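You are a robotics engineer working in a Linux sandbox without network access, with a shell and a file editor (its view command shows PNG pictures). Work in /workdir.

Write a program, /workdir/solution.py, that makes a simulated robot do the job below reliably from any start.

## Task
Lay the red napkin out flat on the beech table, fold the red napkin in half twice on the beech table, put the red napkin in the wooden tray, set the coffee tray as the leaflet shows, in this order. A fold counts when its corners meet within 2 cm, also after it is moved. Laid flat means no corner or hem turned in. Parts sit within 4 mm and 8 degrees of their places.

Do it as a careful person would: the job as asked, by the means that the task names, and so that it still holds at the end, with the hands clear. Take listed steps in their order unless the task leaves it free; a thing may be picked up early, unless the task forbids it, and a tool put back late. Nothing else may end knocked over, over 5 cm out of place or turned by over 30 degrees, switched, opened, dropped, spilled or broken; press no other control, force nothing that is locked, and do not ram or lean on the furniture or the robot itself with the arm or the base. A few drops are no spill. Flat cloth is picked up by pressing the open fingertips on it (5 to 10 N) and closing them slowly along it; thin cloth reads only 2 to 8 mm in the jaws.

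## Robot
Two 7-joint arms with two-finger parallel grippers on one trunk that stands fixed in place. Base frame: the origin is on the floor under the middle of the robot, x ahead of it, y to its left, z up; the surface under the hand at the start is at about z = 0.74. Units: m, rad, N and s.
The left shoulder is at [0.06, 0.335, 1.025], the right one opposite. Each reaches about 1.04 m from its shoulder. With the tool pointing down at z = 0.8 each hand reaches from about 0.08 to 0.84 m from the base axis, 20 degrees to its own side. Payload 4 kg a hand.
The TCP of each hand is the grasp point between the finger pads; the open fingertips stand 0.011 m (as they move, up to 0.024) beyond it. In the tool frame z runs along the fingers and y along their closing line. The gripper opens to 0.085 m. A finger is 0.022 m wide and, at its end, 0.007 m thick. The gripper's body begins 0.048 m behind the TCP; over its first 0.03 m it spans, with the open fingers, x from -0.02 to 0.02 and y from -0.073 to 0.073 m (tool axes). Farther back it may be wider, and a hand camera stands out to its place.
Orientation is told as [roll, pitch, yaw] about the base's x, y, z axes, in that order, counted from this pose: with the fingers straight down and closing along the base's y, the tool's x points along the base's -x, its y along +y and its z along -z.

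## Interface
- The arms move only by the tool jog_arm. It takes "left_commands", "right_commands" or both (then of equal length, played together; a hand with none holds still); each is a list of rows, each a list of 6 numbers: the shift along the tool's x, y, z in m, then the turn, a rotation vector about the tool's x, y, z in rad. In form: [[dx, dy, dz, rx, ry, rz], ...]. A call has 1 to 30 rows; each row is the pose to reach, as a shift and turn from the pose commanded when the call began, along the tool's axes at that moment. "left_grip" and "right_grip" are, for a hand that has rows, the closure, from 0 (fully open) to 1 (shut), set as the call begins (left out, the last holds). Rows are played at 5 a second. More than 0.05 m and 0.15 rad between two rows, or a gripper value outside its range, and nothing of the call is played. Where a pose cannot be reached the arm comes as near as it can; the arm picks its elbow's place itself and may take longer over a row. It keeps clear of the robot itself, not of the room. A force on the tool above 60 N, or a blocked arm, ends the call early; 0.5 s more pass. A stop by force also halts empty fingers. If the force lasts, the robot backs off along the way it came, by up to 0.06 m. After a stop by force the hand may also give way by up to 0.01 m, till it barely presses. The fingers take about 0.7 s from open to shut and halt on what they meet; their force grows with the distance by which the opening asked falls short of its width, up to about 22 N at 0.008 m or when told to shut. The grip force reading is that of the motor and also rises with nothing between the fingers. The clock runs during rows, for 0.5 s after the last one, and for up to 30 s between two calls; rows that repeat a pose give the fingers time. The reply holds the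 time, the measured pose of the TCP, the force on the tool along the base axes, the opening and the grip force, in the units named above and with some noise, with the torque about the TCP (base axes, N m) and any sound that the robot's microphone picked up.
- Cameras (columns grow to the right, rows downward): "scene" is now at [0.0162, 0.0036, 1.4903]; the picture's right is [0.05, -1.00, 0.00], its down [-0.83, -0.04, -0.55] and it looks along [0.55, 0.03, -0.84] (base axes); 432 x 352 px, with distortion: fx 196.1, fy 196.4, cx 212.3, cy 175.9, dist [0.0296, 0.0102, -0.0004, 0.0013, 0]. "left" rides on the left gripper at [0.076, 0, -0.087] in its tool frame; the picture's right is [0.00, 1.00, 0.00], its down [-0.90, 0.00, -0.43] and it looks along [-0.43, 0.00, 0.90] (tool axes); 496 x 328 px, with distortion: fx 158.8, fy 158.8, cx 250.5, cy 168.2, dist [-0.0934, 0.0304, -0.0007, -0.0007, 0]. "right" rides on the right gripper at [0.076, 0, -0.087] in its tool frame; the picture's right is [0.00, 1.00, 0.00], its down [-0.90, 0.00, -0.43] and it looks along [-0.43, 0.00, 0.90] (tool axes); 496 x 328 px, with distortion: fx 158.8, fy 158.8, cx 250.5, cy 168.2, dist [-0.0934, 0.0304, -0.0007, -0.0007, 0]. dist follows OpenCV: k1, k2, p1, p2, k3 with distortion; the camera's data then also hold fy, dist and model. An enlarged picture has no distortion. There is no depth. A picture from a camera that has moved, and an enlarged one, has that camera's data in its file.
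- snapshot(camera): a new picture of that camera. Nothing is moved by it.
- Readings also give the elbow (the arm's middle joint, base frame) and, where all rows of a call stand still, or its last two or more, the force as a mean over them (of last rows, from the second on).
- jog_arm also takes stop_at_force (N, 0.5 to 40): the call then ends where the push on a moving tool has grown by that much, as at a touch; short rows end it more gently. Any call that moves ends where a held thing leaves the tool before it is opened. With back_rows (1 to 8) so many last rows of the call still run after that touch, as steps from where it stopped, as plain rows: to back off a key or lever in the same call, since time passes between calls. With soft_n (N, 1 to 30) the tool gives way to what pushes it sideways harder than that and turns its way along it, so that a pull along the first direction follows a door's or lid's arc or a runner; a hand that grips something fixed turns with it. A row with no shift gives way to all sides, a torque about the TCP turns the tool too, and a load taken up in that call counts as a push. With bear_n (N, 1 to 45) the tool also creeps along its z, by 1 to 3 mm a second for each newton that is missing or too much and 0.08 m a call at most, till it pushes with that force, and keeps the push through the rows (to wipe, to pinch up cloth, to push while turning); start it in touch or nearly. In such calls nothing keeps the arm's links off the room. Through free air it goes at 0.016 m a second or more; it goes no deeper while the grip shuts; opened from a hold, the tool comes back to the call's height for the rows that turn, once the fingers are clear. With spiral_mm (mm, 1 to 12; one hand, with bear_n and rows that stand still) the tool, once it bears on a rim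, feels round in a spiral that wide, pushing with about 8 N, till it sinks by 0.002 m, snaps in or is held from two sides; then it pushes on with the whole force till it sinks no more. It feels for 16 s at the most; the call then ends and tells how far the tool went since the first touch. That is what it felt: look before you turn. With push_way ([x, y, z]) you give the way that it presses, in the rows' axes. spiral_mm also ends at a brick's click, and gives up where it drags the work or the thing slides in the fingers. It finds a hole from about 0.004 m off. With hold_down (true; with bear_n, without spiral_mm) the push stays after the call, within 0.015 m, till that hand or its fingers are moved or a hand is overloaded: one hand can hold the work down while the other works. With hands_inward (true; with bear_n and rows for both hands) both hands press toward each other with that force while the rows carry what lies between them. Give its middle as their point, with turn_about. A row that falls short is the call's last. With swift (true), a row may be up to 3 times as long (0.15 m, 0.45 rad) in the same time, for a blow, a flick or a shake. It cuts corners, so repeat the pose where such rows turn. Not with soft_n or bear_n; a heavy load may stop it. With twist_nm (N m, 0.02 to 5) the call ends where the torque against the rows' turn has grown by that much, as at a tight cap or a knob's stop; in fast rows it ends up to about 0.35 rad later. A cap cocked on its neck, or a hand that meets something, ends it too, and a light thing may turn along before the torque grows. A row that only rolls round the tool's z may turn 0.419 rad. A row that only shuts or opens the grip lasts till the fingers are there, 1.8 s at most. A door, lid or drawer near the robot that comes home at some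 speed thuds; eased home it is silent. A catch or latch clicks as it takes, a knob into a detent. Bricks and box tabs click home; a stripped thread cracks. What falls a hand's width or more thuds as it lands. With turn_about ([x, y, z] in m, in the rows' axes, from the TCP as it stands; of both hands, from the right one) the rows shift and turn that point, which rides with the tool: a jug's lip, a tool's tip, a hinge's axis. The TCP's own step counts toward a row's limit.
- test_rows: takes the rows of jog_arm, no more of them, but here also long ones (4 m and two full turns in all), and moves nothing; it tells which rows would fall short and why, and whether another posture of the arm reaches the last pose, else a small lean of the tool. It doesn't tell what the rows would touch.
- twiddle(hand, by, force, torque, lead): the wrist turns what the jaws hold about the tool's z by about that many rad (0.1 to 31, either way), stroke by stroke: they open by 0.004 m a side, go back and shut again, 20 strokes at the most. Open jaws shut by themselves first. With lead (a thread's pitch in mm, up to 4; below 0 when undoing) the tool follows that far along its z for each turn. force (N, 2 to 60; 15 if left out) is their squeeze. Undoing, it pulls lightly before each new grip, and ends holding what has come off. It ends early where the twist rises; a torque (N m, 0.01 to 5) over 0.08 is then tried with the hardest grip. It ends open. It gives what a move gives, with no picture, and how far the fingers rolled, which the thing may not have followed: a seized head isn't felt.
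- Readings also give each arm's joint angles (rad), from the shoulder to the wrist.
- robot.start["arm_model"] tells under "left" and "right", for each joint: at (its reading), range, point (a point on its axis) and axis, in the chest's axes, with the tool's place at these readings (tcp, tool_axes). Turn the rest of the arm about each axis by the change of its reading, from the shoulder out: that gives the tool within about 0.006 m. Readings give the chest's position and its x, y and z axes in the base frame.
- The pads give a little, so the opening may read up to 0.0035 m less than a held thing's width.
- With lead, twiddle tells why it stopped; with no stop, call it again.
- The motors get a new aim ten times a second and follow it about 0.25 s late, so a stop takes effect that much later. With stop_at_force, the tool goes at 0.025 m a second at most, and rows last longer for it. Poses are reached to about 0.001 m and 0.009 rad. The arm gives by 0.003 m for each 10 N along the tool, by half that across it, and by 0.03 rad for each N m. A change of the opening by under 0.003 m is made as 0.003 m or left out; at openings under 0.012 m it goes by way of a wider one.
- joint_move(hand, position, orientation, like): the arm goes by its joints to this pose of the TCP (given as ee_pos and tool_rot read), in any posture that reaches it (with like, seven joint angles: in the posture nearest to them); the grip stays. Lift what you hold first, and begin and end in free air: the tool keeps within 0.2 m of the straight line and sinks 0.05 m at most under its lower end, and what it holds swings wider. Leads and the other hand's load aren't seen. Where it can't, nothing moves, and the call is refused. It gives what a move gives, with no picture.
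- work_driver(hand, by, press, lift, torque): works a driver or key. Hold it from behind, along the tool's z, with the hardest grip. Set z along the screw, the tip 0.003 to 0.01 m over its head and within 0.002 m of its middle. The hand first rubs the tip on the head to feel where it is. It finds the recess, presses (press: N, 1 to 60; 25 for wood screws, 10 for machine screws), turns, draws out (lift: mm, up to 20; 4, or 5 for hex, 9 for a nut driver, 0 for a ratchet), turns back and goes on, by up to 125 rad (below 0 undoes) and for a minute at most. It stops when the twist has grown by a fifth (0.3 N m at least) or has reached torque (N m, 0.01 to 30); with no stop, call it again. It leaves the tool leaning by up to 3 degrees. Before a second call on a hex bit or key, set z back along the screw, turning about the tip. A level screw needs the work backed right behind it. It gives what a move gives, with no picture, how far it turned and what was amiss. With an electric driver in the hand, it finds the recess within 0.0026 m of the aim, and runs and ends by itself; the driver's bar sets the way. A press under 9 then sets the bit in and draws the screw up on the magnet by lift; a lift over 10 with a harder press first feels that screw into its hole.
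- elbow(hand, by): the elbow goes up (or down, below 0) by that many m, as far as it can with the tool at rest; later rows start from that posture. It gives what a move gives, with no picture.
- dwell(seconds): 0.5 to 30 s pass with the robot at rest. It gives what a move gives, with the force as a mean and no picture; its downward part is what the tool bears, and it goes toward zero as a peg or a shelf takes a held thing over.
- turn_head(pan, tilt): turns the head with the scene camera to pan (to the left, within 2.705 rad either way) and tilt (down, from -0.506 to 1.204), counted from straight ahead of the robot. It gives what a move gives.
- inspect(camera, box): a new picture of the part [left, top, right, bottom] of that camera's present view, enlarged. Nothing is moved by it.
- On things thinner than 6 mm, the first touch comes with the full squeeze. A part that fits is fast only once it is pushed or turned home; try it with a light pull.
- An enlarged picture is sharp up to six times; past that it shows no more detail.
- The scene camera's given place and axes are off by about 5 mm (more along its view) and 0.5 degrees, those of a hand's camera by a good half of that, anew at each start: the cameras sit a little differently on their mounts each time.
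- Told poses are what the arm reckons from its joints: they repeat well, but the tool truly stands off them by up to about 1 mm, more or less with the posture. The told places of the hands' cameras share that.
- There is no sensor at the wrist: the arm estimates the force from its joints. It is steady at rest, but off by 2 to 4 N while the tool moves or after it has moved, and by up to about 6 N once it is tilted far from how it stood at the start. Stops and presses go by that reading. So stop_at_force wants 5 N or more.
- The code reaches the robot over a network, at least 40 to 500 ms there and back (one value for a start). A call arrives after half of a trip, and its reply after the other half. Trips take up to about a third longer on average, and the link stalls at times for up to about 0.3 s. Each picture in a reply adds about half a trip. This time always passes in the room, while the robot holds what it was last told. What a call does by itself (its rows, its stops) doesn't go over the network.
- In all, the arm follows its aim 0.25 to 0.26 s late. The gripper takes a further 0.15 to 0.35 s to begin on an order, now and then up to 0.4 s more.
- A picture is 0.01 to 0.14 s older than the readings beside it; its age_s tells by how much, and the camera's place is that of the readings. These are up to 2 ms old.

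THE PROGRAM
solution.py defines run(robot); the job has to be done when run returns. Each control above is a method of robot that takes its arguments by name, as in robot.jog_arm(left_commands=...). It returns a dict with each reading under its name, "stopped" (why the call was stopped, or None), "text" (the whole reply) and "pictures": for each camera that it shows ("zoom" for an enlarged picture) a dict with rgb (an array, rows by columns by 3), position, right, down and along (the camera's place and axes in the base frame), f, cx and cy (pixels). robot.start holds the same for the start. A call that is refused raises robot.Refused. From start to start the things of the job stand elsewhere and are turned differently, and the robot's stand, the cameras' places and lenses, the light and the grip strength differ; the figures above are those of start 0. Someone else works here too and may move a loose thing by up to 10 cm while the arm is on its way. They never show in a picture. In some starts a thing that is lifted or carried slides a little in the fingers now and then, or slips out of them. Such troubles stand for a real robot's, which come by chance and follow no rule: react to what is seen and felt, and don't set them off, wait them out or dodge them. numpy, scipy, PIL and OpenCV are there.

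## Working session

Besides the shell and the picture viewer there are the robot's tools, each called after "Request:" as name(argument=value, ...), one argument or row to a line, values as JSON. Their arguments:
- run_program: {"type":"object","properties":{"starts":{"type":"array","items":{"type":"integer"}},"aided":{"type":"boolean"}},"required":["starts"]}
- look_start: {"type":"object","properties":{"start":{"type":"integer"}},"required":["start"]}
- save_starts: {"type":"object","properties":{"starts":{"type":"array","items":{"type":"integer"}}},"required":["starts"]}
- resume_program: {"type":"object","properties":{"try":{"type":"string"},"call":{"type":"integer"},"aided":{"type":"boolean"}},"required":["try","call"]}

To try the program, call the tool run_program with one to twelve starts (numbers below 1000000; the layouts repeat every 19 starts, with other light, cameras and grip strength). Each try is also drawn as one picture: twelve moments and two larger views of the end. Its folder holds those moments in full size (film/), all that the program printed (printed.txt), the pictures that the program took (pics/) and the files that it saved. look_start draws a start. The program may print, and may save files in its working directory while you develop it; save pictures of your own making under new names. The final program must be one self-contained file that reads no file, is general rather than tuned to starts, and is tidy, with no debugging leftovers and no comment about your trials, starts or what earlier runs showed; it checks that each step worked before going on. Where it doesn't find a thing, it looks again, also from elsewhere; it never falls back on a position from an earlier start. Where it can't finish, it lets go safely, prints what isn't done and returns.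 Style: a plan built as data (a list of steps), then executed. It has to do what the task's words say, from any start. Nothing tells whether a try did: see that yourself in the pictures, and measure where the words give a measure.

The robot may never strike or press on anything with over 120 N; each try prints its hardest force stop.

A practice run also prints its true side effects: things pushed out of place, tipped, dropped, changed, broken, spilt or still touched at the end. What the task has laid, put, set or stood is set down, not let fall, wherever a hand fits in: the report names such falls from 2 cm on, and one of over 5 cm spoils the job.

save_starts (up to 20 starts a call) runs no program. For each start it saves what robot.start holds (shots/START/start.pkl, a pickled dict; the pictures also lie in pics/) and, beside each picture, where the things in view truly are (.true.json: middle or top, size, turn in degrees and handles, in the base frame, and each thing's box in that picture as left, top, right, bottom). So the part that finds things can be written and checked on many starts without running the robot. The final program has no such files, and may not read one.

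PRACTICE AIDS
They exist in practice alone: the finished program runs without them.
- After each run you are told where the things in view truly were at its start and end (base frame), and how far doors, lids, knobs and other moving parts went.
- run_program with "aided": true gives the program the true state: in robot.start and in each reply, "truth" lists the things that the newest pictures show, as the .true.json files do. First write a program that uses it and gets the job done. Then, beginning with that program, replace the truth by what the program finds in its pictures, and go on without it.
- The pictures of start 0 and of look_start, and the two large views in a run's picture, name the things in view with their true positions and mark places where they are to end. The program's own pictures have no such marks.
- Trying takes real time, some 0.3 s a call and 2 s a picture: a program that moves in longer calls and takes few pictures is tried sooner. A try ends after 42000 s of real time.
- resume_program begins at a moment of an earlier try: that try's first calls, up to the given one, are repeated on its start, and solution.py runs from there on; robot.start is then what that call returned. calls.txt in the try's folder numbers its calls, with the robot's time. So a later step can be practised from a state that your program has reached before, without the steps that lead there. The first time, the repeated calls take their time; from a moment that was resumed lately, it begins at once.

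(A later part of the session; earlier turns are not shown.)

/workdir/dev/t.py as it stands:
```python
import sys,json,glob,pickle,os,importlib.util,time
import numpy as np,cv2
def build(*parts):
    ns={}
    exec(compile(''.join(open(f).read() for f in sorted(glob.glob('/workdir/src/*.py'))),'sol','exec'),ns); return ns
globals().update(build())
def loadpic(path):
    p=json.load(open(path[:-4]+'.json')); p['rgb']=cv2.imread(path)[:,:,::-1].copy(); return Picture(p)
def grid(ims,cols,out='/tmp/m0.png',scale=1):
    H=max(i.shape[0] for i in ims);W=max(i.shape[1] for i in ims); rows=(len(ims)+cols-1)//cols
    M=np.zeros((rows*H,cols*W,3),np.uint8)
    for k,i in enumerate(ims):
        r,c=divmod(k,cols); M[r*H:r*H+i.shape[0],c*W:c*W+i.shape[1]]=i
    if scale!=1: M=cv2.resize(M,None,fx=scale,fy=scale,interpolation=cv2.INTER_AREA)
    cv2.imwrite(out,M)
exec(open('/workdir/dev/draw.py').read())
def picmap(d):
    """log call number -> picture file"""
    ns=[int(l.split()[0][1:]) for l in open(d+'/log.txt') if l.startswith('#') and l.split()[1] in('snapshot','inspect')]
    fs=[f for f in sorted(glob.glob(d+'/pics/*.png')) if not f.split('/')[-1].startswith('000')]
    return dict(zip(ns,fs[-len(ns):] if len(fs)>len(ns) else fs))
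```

View /workdir/runs/057_start300/film.png

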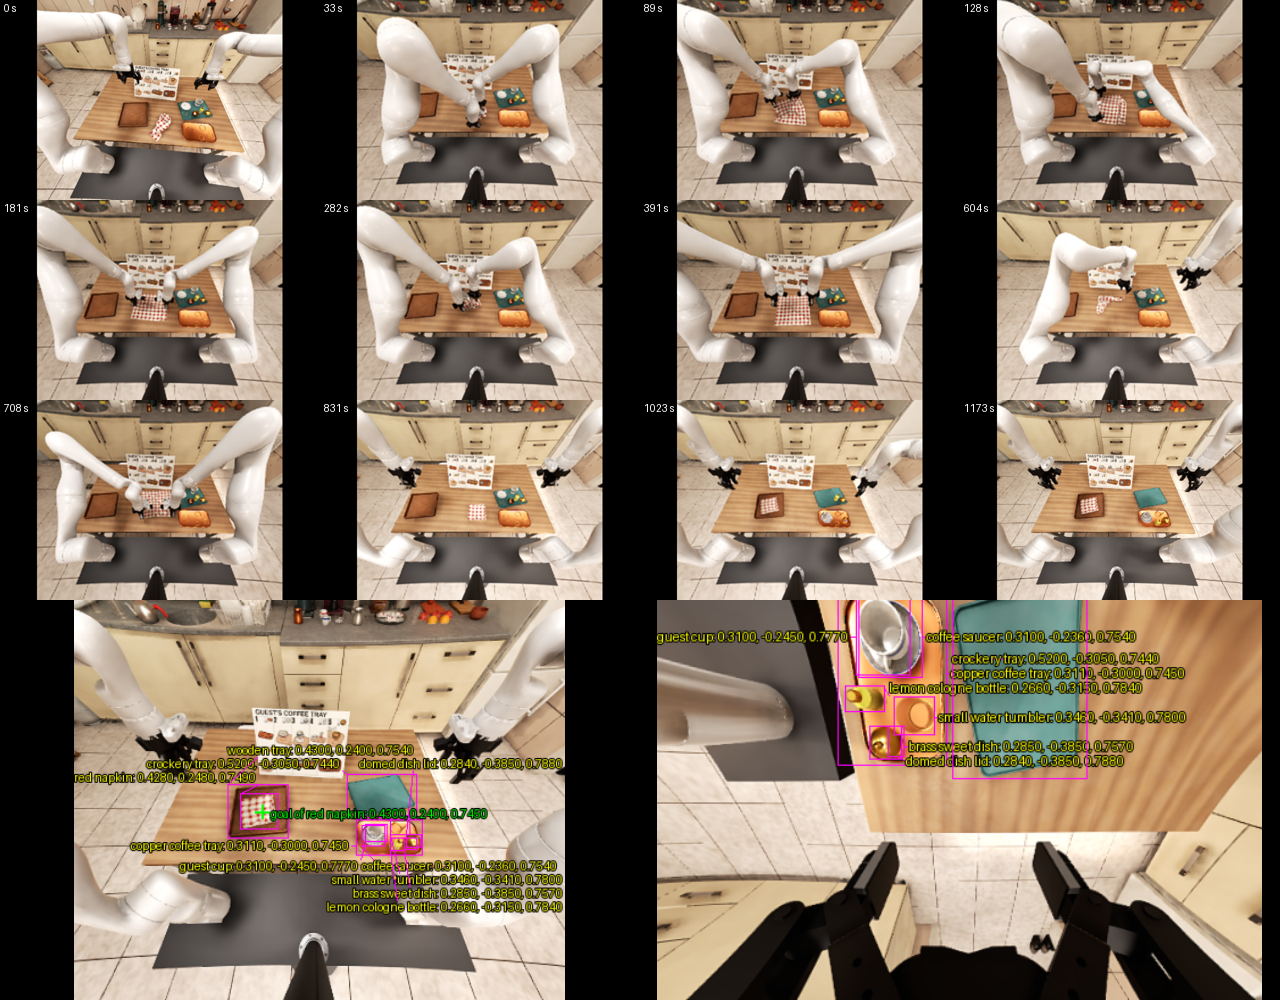

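```bash
cd /workdir && sed -n 60,330p src/55_coffee.py; grep -n "RINGS\|PLACES" src/*.py | head
```

```text
def floor_under(job, name, xy):
    """The height of a part's foot if it stands here."""
    base, rise = SEATS.get(name, (None, 0))
    if base in job.parts and length(job.parts[base].foot[:2] - xy) < 0.015:
        return job.parts[base].foot[2] + rise
    on_tray = min(job.room.things[tray].outside_by(xy) for tray in PART_TRAYS) < 0.005
    return FLOOR_Z if on_tray else TABLE_Z


def view_over(job, xy):
    """A view down on this place, with the parts that are set left out."""
    stand_over(job, xy, 0.98)
    view = View(job.rig.snapshot("right"), 0.8)
    for name in job.parts_set:
        view.blank(job.parts[name].bounds(0.002))
    return view


def look_over(job, xy):
    """Note where the parts that are not yet set stand about this place. Returns those that show."""
    view, feet = view_over(job, xy), at_height(xy + lattice(np.eye(2) * 0.003, 60), FLOOR_Z)
    found = parts_in(view, feet, set(SHAPES) - set(job.parts_set))
    for name, part in found.items():
        part.axes = upright(job.parts[name].turn if name in job.parts else job.room.things["crockery tray"].yaw)
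    job.parts.update(found)
    return found


def close_view(job, part, margin=0.015):
    return View(job.rig.enlarge("right", part.bounds(margin)), 1.2)


def two_close_views(job, part):
    rig = job.rig
    stand_over(job, part.middle[:2], 0.91)
    first = close_view(job, part, 0.025)
    rig.dash({"right": shifted(rig.aim["right"], xy=-0.07 * unit(rig.aim["right"][5]))})
    return [first, close_view(job, part, 0.025)]


def look_for_fallen(job, name, xy):
    """The part's pose if it lies on its side about this place, else None."""
    middles = at_height(xy + lattice(np.eye(2) * 0.004, 38), FLOOR_Z + FALLEN[name].radius)
    view = view_over(job, xy)
    parts_in(view, middles - (0, 0, FALLEN[name].radius), set(SHAPES) - {name, *job.parts_set})
    rough = fallen_part_in(view, middles, name)
    part = rough.fitted_freely(two_close_views(job, rough))
    return part if part.fallen and part.score > part.shape.least else None


def look_closely(job, rough):
    """The part's exact pose, from two pictures taken near where it is thought to stand, or None."""
    name, views = rough.name, two_close_views(job, rough)
    foot = at_height(rough.foot[:2], floor_under(job, name, rough.foot[:2]))
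    part = Part(name, foot, upright(rough.turn)).fitted(views, 0.012)
    leaning = part.fitted(views, 0.001, free=5)
    if leaning.tilt > np.radians(5) and leaning.score > part.score + 0.03:
        part = leaning
    if part.score < part.shape.least:
        return None
    if name == "bottle":
        return read_label(job, part)
    if part.shape.period:
        part = part.with_marks_found(views) or part
    job.parts[name] = part
    return part


def read_label(job, bottle):
    """The bottle, turned as its label shows when it is looked at from one side after another."""
    for aside in (0.0, np.pi / 2, -np.pi / 2, np.pi):
        facing = bottle.turn + np.pi / 2 + aside
        stand_over(job, bottle.foot[:2] - 0.1 * unit(facing), 0.88, facing)
        views = [close_view(job, bottle)]
        seen = bottle.fitted(views, 0.003).with_marks_found(views)
        if seen:
            job.parts["bottle"] = Part("bottle", bottle.foot, seen.axes, bottle.score)
            return job.parts["bottle"]
    return None


def find_part(job, name):
    """Look for a part on the crockery tray, then where it was last, then all round; first standing, then fallen."""
    crockery, tray = (job.room.things[tray].centre for tray in PART_TRAYS)
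    likely = [crockery, job.parts[name].middle[:2]] if name in job.parts else [crockery]
    around = [centre + (0, aside) for centre in (crockery, tray) for aside in (0.18, -0.18)]
    for places in (likely, [tray, crockery + (0.12, 0), *around]):
        for xy in places:
            found = look_over(job, xy)
            part = look_closely(job, found[name]) if name in found else None
            if part:
                return part
        for xy in places[::-1] if name in FALLEN else ():
            part = look_for_fallen(job, name, xy)
            if part:
                return part
    raise StepFailed(f"the {name} is not to be seen")


def move_coffee_tray(job, tray):
    """Note a new pose of the copper tray, and so of the parts on it."""
    old, job.room.things["coffee tray"] = job.room.things["coffee tray"], tray
    for part in map(job.parts.get, job.parts_set):
        part.foot[:2], part.axes = tray.place(old.local(part.foot[:2])), upright(tray.yaw - old.yaw) @ part.axes


def track_coffee_tray(job):
    """Bring the copper tray's place up to date if its rim shows elsewhere. Tells whether it shows at all."""
    things = job.room.things
    tray, score = tray_in(View(job.rig.snapshot("right"), 0.8), things["coffee tray"], 0.11)
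    if score > 0.55 and length(tray.corners() - things["coffee tray"].corners()).max() > 0.012:
        move_coffee_tray(job, tray)
    return score > 0.55


def rings_in(picture, tray):
    """The rings that show, each as its place on the tray and its pixel."""
    found = [(local, ring_in(picture, tray.place(local), radius, 0.014)) for local, radius in RINGS.values()]
    return [(local, picture.project(at_height(xy, FLOOR_Z))) for local, xy in found if xy is not None]


def gauge_camera(job):
    """See the copper tray's rings from three sides. That tells where the tray is and how the right camera sits."""
    rig, things = job.rig, job.room.things
    job.park()
    for _ in range(4):
        sightings = []
        for yaw in (-np.pi / 2, -np.pi, -0.3):
            rig.dash({"right": pose(things["coffee tray"].centre + 0.04 * unit(yaw), 0.93, yaw)})
            track_coffee_tray(job)
            tray = things["coffee tray"]
            picture = rig.enlarge("right", at_height(tray.corners(), FLOOR_Z))
            if len(rings_in(picture, tray)) < 3 <= len(rings_in(picture, Box(tray.centre, tray.yaw + np.pi, tray.size))):
                tray.yaw += np.pi
            sightings += [(picture, *ring) for ring in rings_in(picture, tray)]

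        def misfit(guess):
            box = Box(guess[:2], guess[2], tray.size)
            off = [picture.corrected(guess[3:]).project(at_height(box.place(local), FLOOR_Z)) - pixel
                   for picture, local, pixel in sightings]
            return np.concatenate([np.ravel(off) / 0.4, guess[3:6] / 0.003, guess[6:] / 0.005])

        if len(sightings) >= 7:
            fit = least_squares(misfit, [*tray.centre, tray.yaw, *np.zeros(6)], x_scale=0.001, loss="soft_l1", f_scale=2)
            scatter = np.percentile(np.abs(fit.fun[:-6]), 75)
            if scatter < 5:
                things["coffee tray"] = Box(fit.x[:2], fit.x[2], tray.size)
                rig.camera_error["right"] += fit.x[3:]
                if scatter < 2.3 and length(fit.x[3:6]) < 0.005:
                    return
    raise StepFailed("the rings on the coffee tray are not to be seen")


# ---------------------------------------------------------------- setting the coffee tray

# For each part: its width in the jaws, the opening to come with, the radius and the height of the point to take it
# by, how far the tool leans outward there, and into how many ways to grip it a full turn is divided.
HOLDS = {"saucer": (0.003, 0.014, 0.0456, 0.0203, 0.56, 48), "cup": (0.057, 0.073, 0.0, 0.040, 0.0, 48),
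         "tumbler": (0.048, 0.064, 0.0, 0.055, 0.0, 10), "dish": (0.054, 0.067, 0.0, 0.022, 0.0, 48),
         "lid": (0.0124, 0.030, 0.0, 0.040, 0.0, 24), "bottle": (0.030, 0.042, 0.0, 0.047, 0.0, 48)}
FINGER_OVERLAP = 0.010   # how far the fingertips go past that point


class Grip:
    """A way to hold a part: the tool's pose in the part's own axes."""

    def __init__(self, name, yaw, pitch):
        self.width, self.opening, radius, height, lean, _ = HOLDS[name]
        self.yaw, self.pitch = yaw, pitch
        straight = axes_of(pose((0, 0), 0, yaw, roll=-lean))
        self.axes = straight @ Rotation.from_rotvec((0, pitch, 0)).as_matrix()
        self.position = (at_height(radius * unit(yaw + np.pi / 2), height)
                         + (FINGER_OVERLAP - fingertip(self.width)) * self.axes[:, 2])
        self.way_out = -straight[:, 2] * (SHAPES[name].height - height + FINGER_OVERLAP + 0.015)

    def tool(self, part, clear=False):
        """The tool's pose on the part, or just clear of it."""
        tool = pose_from(part.place(self.position + clear * self.way_out), part.axes @ self.axes, 0.0)
        middle = middle_yaw("right", wrist_of(tool))
        tool[5] = middle + wrap(tool[5] - middle)
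        return tool

    def held(self, name, tool):
        """The part's pose while the tool holds it."""
        axes = axes_of(tool) @ self.axes.T
        return Part(name, tool[:3] - axes @ self.position, axes)

    def holds(self, gap):
        return gap > max(self.width - 0.008, 0.0007)


class CrossGrip(Grip):
    """A way to hold a fallen part: across its middle, with the tool aslant, so that it can also hold it upright."""

    def __init__(self, name, yaw, pitch):
        super().__init__(name, yaw, pitch)
        self.opening = min(self.width + 0.024, FULL_GAP)
        self.position = (0, 0, min(HOLDS[name][3], 0.04)) + (0.005 - fingertip(self.width)) * self.axes[:, 2]
        self.way_out = -0.055 * self.axes[:, 2]


def place_of(job, name):
    """The pose that the leaflet gives a part."""
    tray = job.room.things["coffee tray"]
    if name in SEATS:
        base, rise = SEATS[name]
        return Part(name, job.parts[base].place((0, 0, rise)), upright(tray.yaw))
    return Part(name, at_height(tray.place(RINGS[name][0]), FLOOR_Z), upright(tray.yaw))


def choose_grip(job, part, goal):
    """The grip that suits both places best, and how much a plain round part is to be turned from its old lie."""
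    _, opening, _, _, lean, ways = HOLDS[part.name]
    yaws, outline = 2 * np.pi * np.arange(ways) / ways, hand_points(opening)
    twists = wrap(yaws[None, :] - yaws[:, None])
    posts = {where: obstacles(job, part.name) + [(*where.place(CUP_HANDLE), 0.009)] * (part.name == "cup")
             for where in (part, goal)}
    options = []
    for pitch in [0.0] if lean else np.linspace(-0.3, 0.3, 7):
        grips = [Grip(part.name, yaw, pitch) for yaw in yaws]
        here, there = (np.array([strain(job, grip.tool(where), outline, posts[where]) for grip in grips])
                       for where in (part, goal))
        costs = here[:, None] + there + (100 if part.shape.period else 1) * np.abs(twists) + 0.5 * abs(pitch)
        costs += 0.02 * np.abs([grip.tool(part)[5] + 1.0 for grip in grips])[:, None]
        first, last = np.unravel_index(np.argmin(costs), costs.shape)
        options.append((costs[first, last], grips[first], twists[first, last]))
    return min(options, key=lambda option: option[0])[1:]


def pick_up(job, part, grip):
    """Close the jaws on the part, if it is still there. Tells whether they hold it."""
    rig, clear = job.rig, grip.tool(part, clear=True)
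    rig.dash({"right": shifted(clear, max(0.90 - clear[2], 0.0))}, {"right": grip.opening})
    rig.move({"right": clear}, speed=0.15, rest=1)
    seen = part if part.fallen else part.fitted([close_view(job, part)], 0.008)
    if seen.score < 0.6 * part.shape.least or length(seen.foot - part.foot) > 0.004:
        return False
    if rig.move({"right": grip.tool(part)}, speed=0.025, rest=1, stop_at_force=8):
        rig.stay(["right"], gap=max(grip.width - 0.012, 0.0), rows=3)
        if grip.holds(rig.gap("right")) and rig.gap("right") < grip.width + 0.006:
            return True
        rig.stay(["right"], gap=grip.opening)
    rig.move({"right": clear}, speed=0.08)
    return False


def carry(job, part, grip, places):
    """Carry the part over these tool places, as low as is safe. Tells whether it is still held."""
    rig, start, posts = job.rig, job.rig.aim["right"], obstacles(job, part.name)
    load = Part(part.name, (0, 0, 0), np.eye(3)).bounds(0.016 if part.name == "cup" else 0.0)
    outline = np.concatenate([hand_points(grip.width), (load - grip.position) @ grip.axes])

    def route(z):
        return [shifted(tool, z - tool[2]) for tool in (start, *places)]

    def worst(z):
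        return max(strain(job, tool, outline, posts)
                   for first, last in itertools.pairwise(route(z)) for tool in np.linspace(first, last, 12))

    lowest = max(tool[2] for tool in places) + 0.03
    height = min(lowest + np.arange(0, 0.1, 0.01), key=lambda z: worst(z) + z)
    rig.move({"right": route(height)[:1]}, speed=0.08)
    if grip.holds(rig.gap("right")):
        rig.move({"right": route(height)[1:2]}, speed=0.15, spin=0.6, rest=1)
    job.parts[part.name] = grip.held(part.name, rig.aim["right"])
    return grip.holds(rig.gap("right"))


def sight_place(job, name):
    """Look at the ring or the part that this part is to stand on. Tells whether it is where it was thought."""
src/50_partvis.py:238:RINGS = {"saucer": ((-0.064, 0.0), 0.027), "tumbler": ((0.042, 0.036), 0.022),
src/55_coffee.py:178:    found = [(local, ring_in(picture, tray.place(local), radius, 0.014)) for local, radius in RINGS.values()]
src/55_coffee.py:268:    return Part(name, at_height(tray.place(RINGS[name][0]), FLOOR_Z), upright(tray.yaw))
src/55_coffee.py:337:        xy = ring_in(rig.enlarge("right", goal.bounds(0.015)), goal.foot[:2], RINGS[name][1], 0.014)
```

```bash
cd /workdir && awk '$2>1040' runs/057_start300/calls.txt | tr '\n' ';' | cut -c1-5000; echo; ls runs/057_start300/pics | grep png | tail -50 | tr '\n' ' '
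```

```text
626 1041.0 s jog_arm;627 1042.2 s jog_arm;628 1043.8 s jog_arm;629 1043.9 s inspect;630 1045.0 s jog_arm;631 1045.0 s inspect;632 1046.8 s jog_arm;633 1046.9 s snapshot;634 1048.4 s jog_arm;635 1048.5 s inspect;636 1049.5 s jog_arm;637 1049.6 s inspect;638 1051.2 s jog_arm;639 1051.6 s inspect;640 1053.4 s jog_arm;641 1054.6 s jog_arm;642 1054.6 s inspect;643 1057.9 s jog_arm;644 1059.5 s jog_arm;645 1061.3 s jog_arm;646 1063.5 s jog_arm;647 1063.5 s inspect;648 1065.5 s jog_arm;649 1067.1 s jog_arm;650 1068.7 s jog_arm;651 1070.1 s jog_arm;652 1071.7 s jog_arm;653 1073.3 s jog_arm;654 1073.4 s inspect;655 1074.5 s jog_arm;656 1074.5 s inspect;657 1075.8 s jog_arm;658 1075.9 s inspect;659 1079.7 s jog_arm;660 1079.7 s inspect;661 1082.9 s jog_arm;662 1083.0 s inspect;663 1085.3 s jog_arm;664 1085.4 s inspect;665 1087.2 s jog_arm;666 1093.3 s joint_move;667 1094.8 s jog_arm;668 1094.9 s snapshot;669 1096.8 s jog_arm;670 1096.9 s snapshot;671 1098.6 s jog_arm;672 1098.7 s snapshot;673 1101.2 s jog_arm;674 1101.3 s inspect;675 1102.4 s jog_arm;676 1102.5 s inspect;677 1105.0 s jog_arm;678 1105.1 s snapshot;679 1107.8 s jog_arm;680 1107.9 s inspect;681 1108.9 s jog_arm;682 1109.0 s inspect;683 1111.1 s jog_arm;684 1111.2 s snapshot;685 1113.6 s jog_arm;686 1113.7 s snapshot;687 1115.6 s jog_arm;688 1115.7 s snapshot;689 1117.9 s jog_arm;690 1118.0 s snapshot;691 1120.5 s jog_arm;692 1120.6 s snapshot;693 1123.5 s jog_arm;694 1123.6 s snapshot;695 1125.1 s jog_arm;696 1125.2 s snapshot;697 1127.8 s jog_arm;698 1127.8 s inspect;699 1128.9 s jog_arm;700 1129.0 s inspect;701 1131.5 s jog_arm;702 1131.5 s snapshot;703 1134.0 s jog_arm;704 1134.1 s inspect;705 1135.3 s jog_arm;706 1135.4 s inspect;707 1139.3 s jog_arm;708 1139.4 s snapshot;709 1143.0 s jog_arm;710 1143.0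 s inspect;711 1144.1 s jog_arm;712 1144.2 s inspect;713 1146.7 s jog_arm;714 1146.8 s snapshot;715 1149.5 s jog_arm;716 1149.6 s inspect;717 1150.8 s jog_arm;718 1150.9 s inspect;719 1154.0 s jog_arm;720 1154.0 s snapshot;721 1157.7 s jog_arm;722 1157.8 s inspect;723 1159.1 s jog_arm;724 1159.2 s inspect;725 1163.4 s jog_arm;726 1163.4 s snapshot;727 1166.0 s jog_arm;728 1166.0 s inspect;729 1168.5 s jog_arm;730 1168.6 s inspect;731 1172.5 s jog_arm;

669_zoom.png 671_zoom.png 674_zoom.png 679_zoom.png 686_zoom.png 688_zoom.png 690_right.png 692_zoom.png 694_zoom.png 696_zoom.png 699_zoom.png 704_zoom.png 711_zoom.png 713_zoom.png 715_zoom.png 718_zoom.png 720_zoom.png 722_zoom.png 726_right.png 728_right.png 730_right.png 732_zoom.png 734_zoom.png 736_right.png 738_zoom.png 740_zoom.png 742_right.png 744_right.png 746_right.png 748_right.png 750_right.png 752_right.png 754_right.png 756_zoom.png 758_zoom.png 760_right.png 762_zoom.png 764_zoom.png 767_right.png 769_zoom.png 771_zoom.png 773_right.png 775_zoom.png 777_zoom.png 779_right.png 781_zoom.png 783_zoom.png 785_right.png 787_zoom.png 789_zoom.png 
```

```bash
cd /workdir && sed -n 330,460p src/55_coffee.py; sed -n 236,241p src/50_partvis.py; grep -n "def with_marks_found" -A32 src/50_partvis.py; grep -n '"bottle"' src/50_partvis.py; python3 - <<'EOF'
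import cv2,numpy as np
ims=[]
for n in (694,696,699,704,711,713,715,718,720,722,732,734):
    im=cv2.imread(f'/workdir/runs/057_start300/pics/{n}_zoom.png'); k=min(320/im.shape[1],300/im.shape[0]); im=cv2.resize(im,None,fx=k,fy=k)
    o=np.zeros((300,320,3),np.uint8); o[:im.shape[0],:im.shape[1]]=im; cv2.putText(o,str(n),(4,18),0,0.6,(0,255,0),2); ims.append(o)
cv2.imwrite('/workdir/pics/b300.png',np.vstack([np.hstack(ims[i:i+4]) for i in (0,4,8)]))
EOF
```

```text
    """Look at the ring or the part that this part is to stand on. Tells whether it is where it was thought."""
    rig, tray, goal = job.rig, job.room.things["coffee tray"], place_of(job, name)
    if name in SEATS:
        base = job.parts[SEATS[name][0]]
        seen = base.fitted([close_view(job, base)], 0.010)
        xy = seen.foot[:2] if seen.score > 0.6 * base.shape.least else None
    else:
        xy = ring_in(rig.enlarge("right", goal.bounds(0.015)), goal.foot[:2], RINGS[name][1], 0.014)
    if xy is None:
        return False
    shift = xy - goal.foot[:2]
    if length(shift) > 0.002:
        move_coffee_tray(job, Box(tray.centre + shift, tray.yaw, tray.size))
    return True


def set_down(job, name, grip, tool):
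    """Lower the held part till it stands, with the tool at about this pose, and let go. Tells whether it got there."""
    rig = job.rig
    above = shifted(tool, max(rig.aim["right"][2] - tool[2], 0.03))
    rig.move({"right": [above, shifted(tool, 0.03)]}, speed=0.12, rest=1)
    if rig.move({"right": shifted(tool, 0.005)}, speed=0.025, stop_at_force=6):
        rig.move({"right": shifted(tool, -0.001)}, speed=0.008, rest=1, stop_at_force=6)
    if rig.aim["right"][2] > tool[2] + 0.003 and grip.holds(rig.gap("right")) and "force" not in (rig.reply["stopped"] or ""):
        rig.move({"right": above}, speed=0.08, rest=1)
        return False
    job.parts[name] = grip.held(name, rig.aim["right"])
    rig.stay(["right"], gap=grip.opening, rows=2)
    clear = grip.tool(job.parts[name], clear=True)
    if not rig.move({"right": clear}, speed=0.06):
        rig.move({"right": clear}, speed=0.06)
    return True


def put_down(job, part, grip, twist):
    """Carry the part to its place and stand it there. Where that fails, stand it back where it was."""
    rig = job.rig

    def goal():
        place = place_of(job, part.name)
        return grip.tool(Part(part.name, place.foot, place.axes @ upright(twist)))

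    for _ in range(4):
        if not carry(job, part, grip, [shifted(goal(), xy=0.055 * unit(goal()[5])), goal()]):
            return
        sighted = sight_place(job, part.name)
        if sighted and set_down(job, part.name, grip, goal()):
            return
        rig.move({"right": shifted(rig.aim["right"], 0.06)}, speed=0.12, rest=1)
        if sighted:
            rig.repose("right", shifted(grip.tool(part), 0.16))
        else:
            track_coffee_tray(job)
    if carry(job, part, grip, [grip.tool(part)]) and not set_down(job, part.name, grip, grip.tool(part)):
        raise StepFailed(f"the {part.name} could not be set down")


def stand_up(job, part):
    """Turn a fallen part upright and stand it on a free place beside the crockery tray or on it."""
    room, name, posts = job.room, part.name, obstacles(job, part.name)
    crockery = room.things["crockery tray"]
    places = crockery.centre + lattice(np.eye(2) * 0.04, 6)
    off_rim = crockery.outside_by(places)
    places = places[room.on_table(places, 0.06) & (room.clearance(places, but="crockery tray") > 0.06)
                    & (np.abs(off_rim) > 0.04) & (off_rim < 0.085)
                    & np.all([length(places - (x, y)) > radius + 0.055 for x, y, _, radius in posts], axis=0)]
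    goals = [Part(name, at_height(xy, floor_under(job, name, xy) - 0.002), upright(turn))
             for xy in places for turn in np.radians(np.arange(0, 360, 30))]

    def cost(grip, where):
        tool = grip.tool(where)
        toward_robot = -axes_of(tool)[:2, 2] @ direction(tool[:2] - (0.06, -0.335))
        return (strain(job, tool, hand_points(grip.opening), posts) + 8 * max(toward_robot - 0.6, 0) + tool[4] ** 2
                + 4 * max(-3.8 - tool[5], 0))

    grips = [CrossGrip(name, yaw, sense * pitch) for yaw in (0, np.pi) for sense in (1, -1)
             for pitch in np.linspace(0.3, 1.3, 6)]
    grips = sorted(grips, key=lambda grip: cost(grip, part))[:5]
    options = [(here + cost(grip, goal) + 0.3 * abs(grip.tool(goal)[5] - yaw) + 2 * length(goal.foot - part.foot), grip, goal)
               for grip in grips for here, yaw in [(cost(grip, part), grip.tool(part)[5])] for goal in goals]
    _, grip, goal = min(options, key=lambda option: option[0] + job.chance.normal(0, 0.2))
    job.parts[name] = part
    if pick_up(job, part, grip) and carry(job, part, grip, [grip.tool(goal)]):
        if not set_down(job, name, grip, grip.tool(goal)):
            raise StepFailed(f"the {name} could not be set down")
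    job.rig.move({"right": shifted(job.rig.aim["right"], 0.08)})


def sits_at(part, goal, slack=1.0):
    """Whether a part stands at its place, with room to spare for the camera's error."""
    turn = wrap(part.turn - goal.turn, part.shape.period) if part.shape.period else 0.0
    return (length(part.foot - goal.foot) < 0.0025 * slack and abs(turn) < np.radians(5) * slack
            and part.tilt < np.radians(5) * slack)


def set_part(job, name):
    """Bring one part to its place on the coffee tray, and see that it stands there."""
    part = None
    for attempt in range(8):
        if job.rig.wound_up("right"):
            job.park(["right"])
        part = part or find_part(job, name)
        if part.fallen:
            stand_up(job, part)
            part = None
            continue
        grip, twist = choose_grip(job, part, place_of(job, name))
        if pick_up(job, part, grip):
            put_down(job, part, grip, twist)
        part = look_closely(job, job.parts[name])
        if part and sits_at(part, place_of(job, name), 1.0 + 0.08 * attempt):
            job.parts_set.append(name)
            return
    raise StepFailed(f"the {name} would not stand at its place")

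# For each part that stands on the copper tray: the middle of its ring, in the tray's axes, and the inner radius.
RINGS = {"saucer": ((-0.064, 0.0), 0.027), "tumbler": ((0.042, 0.036), 0.022),
         "dish": ((0.086, -0.024), 0.021), "bottle": ((0.016, -0.044), 0.016)}
TRAY_RIM = joined(line_of_points((sense * x0, sense * y0, FLOOR_Z), (sense * x1, sense * y1, FLOOR_Z), 9)
                  for sense in (1, -1) for inset in (0.001, 0.005)
191:    def with_marks_found(self, views):
192-        """The part turned about its axis to where its marks show best, or None if they do not show."""
193-        shape = self.shape
194-        angles = np.radians(np.arange(-180, 180)) * shape.period / (2 * np.pi)
195-        axes = self.axes @ Rotation.from_rotvec(angles[:, None] * [0, 0, 1]).as_matrix()
196-        points, tangents = (part @ np.swapaxes(axes, -1, -2) for part in shape.marks)
197-        total = 0
198-        for view in views:
199-            facing = axes @ shape.marks_face @ direction(view.picture.position - self.foot) > 0.25
200-            scores = view.edge_support(self.foot + points, tangents).mean(axis=1) * facing
201-            if shape.mark_tint:
202-                name, first, last = shape.mark_tint
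203-                probes = self.foot + line_of_points(first, last)[0] @ np.swapaxes(axes, -1, -2)
204-                scores = scores * ramp(view.tint(name, probes).mean(axis=1), 0, 0.5)
205-            total = total + ndimage.gaussian_filter1d(scores, 2, mode="wrap")
206-        return Part(self.name, self.foot, axes[np.argmax(total)], self.score) if total.max() > 0.25 else None
207-
208-
209-def upright(turn):
210-    return Rotation.from_rotvec((0, 0, turn)).as_matrix()
211-
212-
213-def parts_in(view, feet, names):
214-    """Those of these parts that stand at any of these places. The plainest are found first and then left out."""
215-    found = {}
216-    for name in sorted(names, key=("saucer", "dish", "cup", "lid", "bottle", "tumbler").index):
217-        scores = SHAPES[name].match(feet, np.eye(3)[None], [view])
218-        part = Part(name, feet[np.argmax(scores)], np.eye(3)).fitted([view], 0.002)
219-        if part.score > SHAPES[name].least:
220-            found[name] = part
221-            view.blank(part.bounds(0.002))
222-    return found
223-
120:    "bottle": Shape(0.015, 0.080, [(0.015, 0.052, 24), (0.0076, 0.0775, 24)], [("lemon", 0.012, 0.056)],
131:    "bottle": Shape(0.015, 0.080, [(0.015, 0.002, 8), (0.0076, 0.062, 8), (0.0076, 0.0775, 8)],
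216:    for name in sorted(names, key=("saucer", "dish", "cup", "lid", "bottle", "tumbler").index):
239:         "dish": ((0.086, -0.024), 0.021), "bottle": ((0.016, -0.044), 0.016)}
```

View /workdir/pics/b300.png

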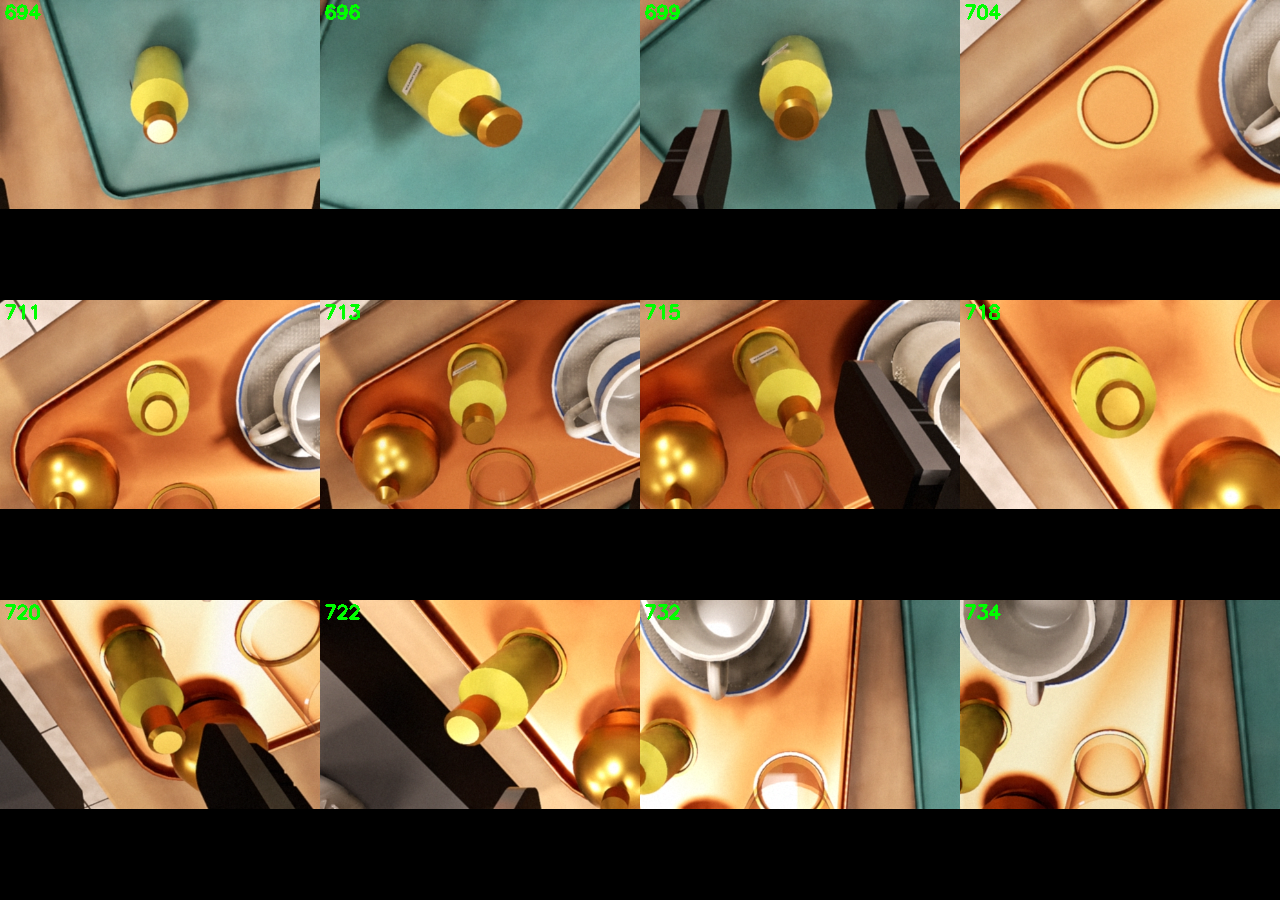

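```bash
cd /workdir && sed -n 1,75p src/45_fold.py; grep -n "def fold_again" -A70 src/45_fold.py; grep -n "def put_away" -A45 src/45_fold.py
```

```text
# ---------------------------------------------------------------- folding the napkin and putting it away

FORWARD = np.array([1.0, 0.0])
PAGE_DEPTH = 0.046       # from the hem to the fingertips that hold it for the second fold
PAGE_ASIDE = 0.005       # from that hem's middle toward the loose corners
PAGE_OVER = 0.002        # the turned half is laid this much long, as towing draws it back,
PAGE_SKEW = 0.006        # and this much toward the loose corners
TOW_DEPTH = 0.056        # from the folded napkin's corner to the fingertips that tow it
OUTER_LAYER = 0.291      # the lengths of the top and the bottom layer together
CORNER_PLAY = 0.02       # how far apart a fold's corners may lie
PLEAT = 0.0085           # a once folded napkin whose ends differ by more than this has a pleat in one of them
TRIES = 4

# The fingertips' way in the second fold: how far past the crease as a part of their first distance from it, the
# height, and how far the hand leans ahead.
FOLD_ARC = [(-1.0, 0.775, 0.0), (-0.75, 0.812, 0.0), (-0.4, 0.832, 0.1), (0.0, 0.838, 0.25), (0.4, 0.828, 0.45),
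            (0.7, 0.797, 0.62), (0.9, 0.758, 0.82)]
CREASE_TO_HEM = 0.1435   # when the turned half lies right
HEM_BANDS = [(-0.064, -0.049), (-0.05, -0.035), (0.025, 0.04), (0.045, 0.06)]   # where the hem shows beside the jaws
PIN_DEPTH = 0.103        # from its hem to where the turned half is watched and then pinned
WATCH_ASIDE = 0.02       # from its middle toward the loose corners
PIN_LEAN = 0.65
FINGER_THICKNESS = 0.007
WIPE = [(0.065, 0.018), (0.035, 0.013), (0.016, 0.010)]     # the fingertips' distance from the hem, and their height


def is_rectangle(cloth, size, slack):
    """Whether the outline is a rectangle of this depth and width."""
    return cloth.found and np.abs(cloth.sides() - np.tile(size, 2)).max() < slack and cloth.bulge() < slack


def shortfall(stripes_now, stripes_before, roughly=0.01):
    """How far the top layer's hem lies inside the outline, going by how far its stripes have moved in."""
    return wrap(stripes_now - stripes_before - roughly, CHECK_PERIOD) + roughly


def corner_spread(job, cloth, number):
    """How far apart the four loose corners lie, at this corner of the twice folded napkin's outline.

    The stripes tell the top one, the outline the one that stands out most, and the sides' lengths those hidden below.
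    """
    corner, legs = cloth.frame_corner(number)
    top = shortfall(cloth.corner_stripes(number), job.top_stripes)
    near = cloth.outline[length(cloth.outline - corner) < 0.04]
    outermost = ((near - corner) @ legs.T).min(axis=0, initial=0.0)
    hem_side, crease_side = cloth.sides()[[number, number - 1]]
    hidden = np.array([hem_side - NAPKIN / 2 - top[0], 2 * crease_side - top[1] - OUTER_LAYER])
    return length(np.ptp([top, outermost, np.maximum(hidden, 0)], axis=0))


def corners_meet(job, cloth, where, margin):
    """Whether the napkin lies smoothly folded in four, with its loose corners together near this place.

    The margin is kept for as long as there is time to fold anew.
    """
    limit = CORNER_PLAY - margin * np.clip(3 * job.patience(), 0, 1)
    if not is_rectangle(cloth, (NAPKIN / 2, NAPKIN / 2), 0.016):
        return False
    loose = np.argmin(length(cloth.frame() - where))
    return (min(map(cloth.evenness, range(4))) > 0.4 and cloth.evenness(loose) > 0.77
            and corner_spread(job, cloth, loose) < limit)


def side_middles(cloth):
    """The middles of a rectangular outline's left and right edges, and the direction of its near edge, leftward."""
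    frame = cloth.frame()
    left, right = frame[:2].mean(axis=0), frame[2:].mean(axis=0)
    line = direction(frame[1] - frame[2])
    return cloth.edge_towards(left, line), cloth.edge_towards(right, -line), line


def views_of(job, size):
    """The napkin as it shows at each try at taking it, for as long as it is a rectangle of this size."""
181:def fold_again(job):
182-    """Scoop up the folded strip's left end and turn it over like a page. The other hand pins it while the jaws let go."""
183-    rig = job.rig
184-    for cloth in views_of(job, (NAPKIN / 2, NAPKIN)):
185-        left, right, line = side_middles(cloth)
186-        way, nearer, radius = -line, turned(line, np.pi / 2), length(left - right) / 2 - PAGE_DEPTH
187-        tips = scoop(job, "right", cloth, cloth.edge_towards(left + PAGE_ASIDE * nearer, line), line, PAGE_DEPTH)
188-        if tips is not None:
189-            break
190-    stride, yaw = radius * way + PAGE_SKEW / 2 * nearer, across_yaw("right", way)
191-    lead(job, "right", [fingertips_at(tips + (1 + part) * stride, z, yaw, lean * way) for part, z, lean in FOLD_ARC],
192-         speed=0.12, rest=1)
193-    hem = tips + (2 * radius + PAGE_DEPTH) * way - PAGE_ASIDE * nearer
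194-    hem = draw_page_home(job, hem, way, cloth.first_stripe(left + WATCH_ASIDE * nearer, way, PIN_DEPTH))
195-    pin = fingertips_at(hem - PIN_DEPTH * way + PAGE_ASIDE * nearer, TABLE_Z + 0.002 + FINGER_THICKNESS * np.sin(PIN_LEAN),
196-                        across_yaw("left", way), PIN_LEAN * line)
197-    rig.dash({"left": [shifted(pin, 0.16, 0.02 * line), shifted(pin, 0.055)]}, {"left": 0.0})
198-    lead(job, "left", [shifted(pin, 0.012)], speed=0.1)
199-    lead(job, "left", [pin], speed=0.025, rest=1)
200-    lean = FOLD_ARC[-1][2]
201-    for gap in (0.025, 0.05):
202-        rig.move({"right": shifted(rig.aim["right"], 0.0125 * np.sin(lean), -0.0125 * np.cos(lean) * way)}, {"right": gap},
203-                 speed=0.03, go_on=True)
204-    lead(job, "right", [shifted(rig.aim["right"], up, on * way) for up, on in ((0.003, 0.04), (0.06, 0.05))], speed=0.08)
205-    lead(job, "left", [shifted(rig.aim["left"], 0.03), shifted(rig.aim["left"], 0.08, 0.1 * line)], speed=0.15)
206-    for aside in (PAGE_ASIDE, 0.05):
207-        wipe_down(job, "right", hem + aside * nearer, way, TABLE_Z)
208-    if not corners_meet(job, look_at_napkin(job), hem + NAPKIN / 4 * nearer, margin=0.0035):
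209-        raise StepFailed("the second fold is not true")
210-
211-
212-def put_away(job):
213-    """Scoop the folded napkin up by the corner where all its layers join, and tow it over the rim into the wooden tray."""
214-    rig, tray = job.rig, look_at_wooden_tray(job)
215-    for cloth in views_of(job, (NAPKIN / 2, NAPKIN / 2)):
216-        joined, _, loose, _ = cloth.frame()
217-        outward = direction(joined - loose)
218-        tips = scoop(job, "left", cloth, cloth.edge_towards(joined, outward), outward, TOW_DEPTH)
219-        if tips is not None:
220-            break
221-    straight = heading(tray.centre - tips)
222-    diagonal = straight - 0.12 + wrap(tray.yaw + np.pi / 4 - straight + 0.12, np.pi / 2)
223-    way = unit(np.clip(straight, diagonal - 0.38, diagonal + 0.38))
224-    end, yaw = tray.centre + (NAPKIN / np.sqrt(8) - TOW_DEPTH + 0.009) * way, across_yaw("left", way)
225-    path = [fingertips_at(tips + 0.03 * outward, 0.78, across_yaw("left", outward))]
226-    path += [fingertips_at(end - back * way, z, yaw)
227-             for back, z in ((0.24, 0.795), (0.1, 0.795), (0.04, 0.777), (0.0, TRAY_FLOOR_Z + 0.011))]
228-    lead(job, "left", path, speed=0.1, spin=0.5, rest=1)
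229-    for gap in TOW_DEPTH * np.array([1, 2, 3]) / 3:
230-        rig.move({"left": shifted(rig.aim["left"], xy=TOW_DEPTH / 6 * way)}, {"left": gap}, speed=0.025, go_on=True)
231-    rig.move({"left": shifted(rig.aim["left"], 0.06)}, speed=0.12, go_on=True)
232-    cloth = look_into_tray(job)
233-    if is_rectangle(cloth, (NAPKIN / 2, NAPKIN / 2), 0.025):
234-        loose = min(cloth.frame(), key=lambda corner: corner @ way)
235-        outward = direction(loose - cloth.middle)
236-        wipe_down(job, "left", loose - 0.008 * outward, outward, TRAY_FLOOR_Z)
237-    if not corners_meet(job, look_into_tray(job), tray.centre - 0.1 * way, margin=0.001):
238-        raise StepFailed("the napkin does not lie folded in the wooden tray")
212:def put_away(job):
213-    """Scoop the folded napkin up by the corner where all its layers join, and tow it over the rim into the wooden tray."""
214-    rig, tray = job.rig, look_at_wooden_tray(job)
215-    for cloth in views_of(job, (NAPKIN / 2, NAPKIN / 2)):
216-        joined, _, loose, _ = cloth.frame()
217-        outward = direction(joined - loose)
218-        tips = scoop(job, "left", cloth, cloth.edge_towards(joined, outward), outward, TOW_DEPTH)
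219-        if tips is not None:
220-            break
221-    straight = heading(tray.centre - tips)
222-    diagonal = straight - 0.12 + wrap(tray.yaw + np.pi / 4 - straight + 0.12, np.pi / 2)
223-    way = unit(np.clip(straight, diagonal - 0.38, diagonal + 0.38))
224-    end, yaw = tray.centre + (NAPKIN / np.sqrt(8) - TOW_DEPTH + 0.009) * way, across_yaw("left", way)
225-    path = [fingertips_at(tips + 0.03 * outward, 0.78, across_yaw("left", outward))]
226-    path += [fingertips_at(end - back * way, z, yaw)
227-             for back, z in ((0.24, 0.795), (0.1, 0.795), (0.04, 0.777), (0.0, TRAY_FLOOR_Z + 0.011))]
228-    lead(job, "left", path, speed=0.1, spin=0.5, rest=1)
229-    for gap in TOW_DEPTH * np.array([1, 2, 3]) / 3:
230-        rig.move({"left": shifted(rig.aim["left"], xy=TOW_DEPTH / 6 * way)}, {"left": gap}, speed=0.025, go_on=True)
231-    rig.move({"left": shifted(rig.aim["left"], 0.06)}, speed=0.12, go_on=True)
232-    cloth = look_into_tray(job)
233-    if is_rectangle(cloth, (NAPKIN / 2, NAPKIN / 2), 0.025):
234-        loose = min(cloth.frame(), key=lambda corner: corner @ way)
235-        outward = direction(loose - cloth.middle)
236-        wipe_down(job, "left", loose - 0.008 * outward, outward, TRAY_FLOOR_Z)
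237-    if not corners_meet(job, look_into_tray(job), tray.centre - 0.1 * way, margin=0.001):
238-        raise StepFailed("the napkin does not lie folded in the wooden tray")
```

```bash
cd /workdir && python3 - <<'EOF'
import cv2,numpy as np,glob
ims=[]
for s in range(300,310):
    im=cv2.imread(f'/workdir/runs/057_start{s}/film.png')[600:1000,74:566]
    o=cv2.resize(im[120:300,70:400],None,fx=1.2,fy=1.2); cv2.putText(o,str(s),(4,20),0,0.7,(255,0,0),2); ims.append(o)
ims+= [np.zeros_like(ims[0])]*2
cv2.imwrite('/workdir/pics/ends057.png',np.vstack([np.hstack(ims[i:i+3]) for i in (0,3,6,9)]))
EOF
ls runs/057_start301/film; cat dev/pg.py | head -30
```

```text
00_0s.png
01_35s.png
02_86s.png
03_130s.png
04_188s.png
05_265s.png
06_417s.png
07_582s.png
08_720s.png
09_845s.png
10_1039s.png
11_1158s.png
exec(open('/workdir/dev/t.py').read())
import re
def picmap(d):
    ns=[int(l.split()[0][1:]) for l in open(d+'/log.txt') if l.startswith('#') and l.split()[1] in('snapshot','inspect')]
    fs=[f for f in sorted(glob.glob(d+'/pics/*.png'),key=lambda f:int(f.split('/')[-1].split('_')[0])) if not f.split('/')[-1].startswith('000')]
    return dict(zip(ns,fs))
def events(run):
    for d in sorted(glob.glob(f'/workdir/runs/{run}_start*')):
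        L=open(d+'/log.txt').read().split('\n'); pm=picmap(d)
        for i,l in enumerate(L):
            if l.startswith('HEM'):
                j=i
                while not L[j].startswith('TAKE'): j-=1
                ins=[int(x.split()[0][1:]) for x in L[j:i] if x.startswith('#') and x.split()[1]=='inspect']
                sh=[float(x.split()[1]) for x in L[j:i] if x.startswith('SHORT')]
                k=i
                while not L[k].startswith('LOOK'): k+=1
                b=j
                while not L[b].startswith('LOOK'): b-=1
                h=[np.array(eval(x)) for x in l.split()[1:3]]
                yaw=float(re.search(r'\],(-?\d+),',L[j])[1])
                yield dict(name=d.split('start')[-1]+':'+L[k].split()[1],pics=[pm[n] for n in ins],short=sh,hem0=h[0],hem=h[1],yaw=np.radians(yaw),after=pm[int(L[k].split()[3])],before=pm[int(L[b].split()[3])])
if __name__=='__main__':
    ims=[]
    for e in events(sys.argv[1]):
        way=unit(e['yaw']+np.pi/2); way*=-np.sign(way[1]); hem=e['hem']; low,high=hem-(0.11,0.05),hem+(0.11,0.18)
        v=TopView(loadpic(e['pics'][0]),low,high,z=TABLE_Z+0.002); c=Cloth(v,v.xy[...,0]>0); fw=turned(way,np.pi/2)
        cr=[-(c.edge_towards(hem-0.147*way+a*fw,-way)-hem)@way for a in(-0.05,-0.025,0,0.025,0.05)]
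        print(e['name'],e['short'],(1000*np.array(cr)).round(0))
        o=np.clip(v.rgb[...,::-1]-4,0,255).astype(np.uint8).copy(); cv2.circle(o,ip(v.pixel(hem)),2,(255,0,0),-1)
```

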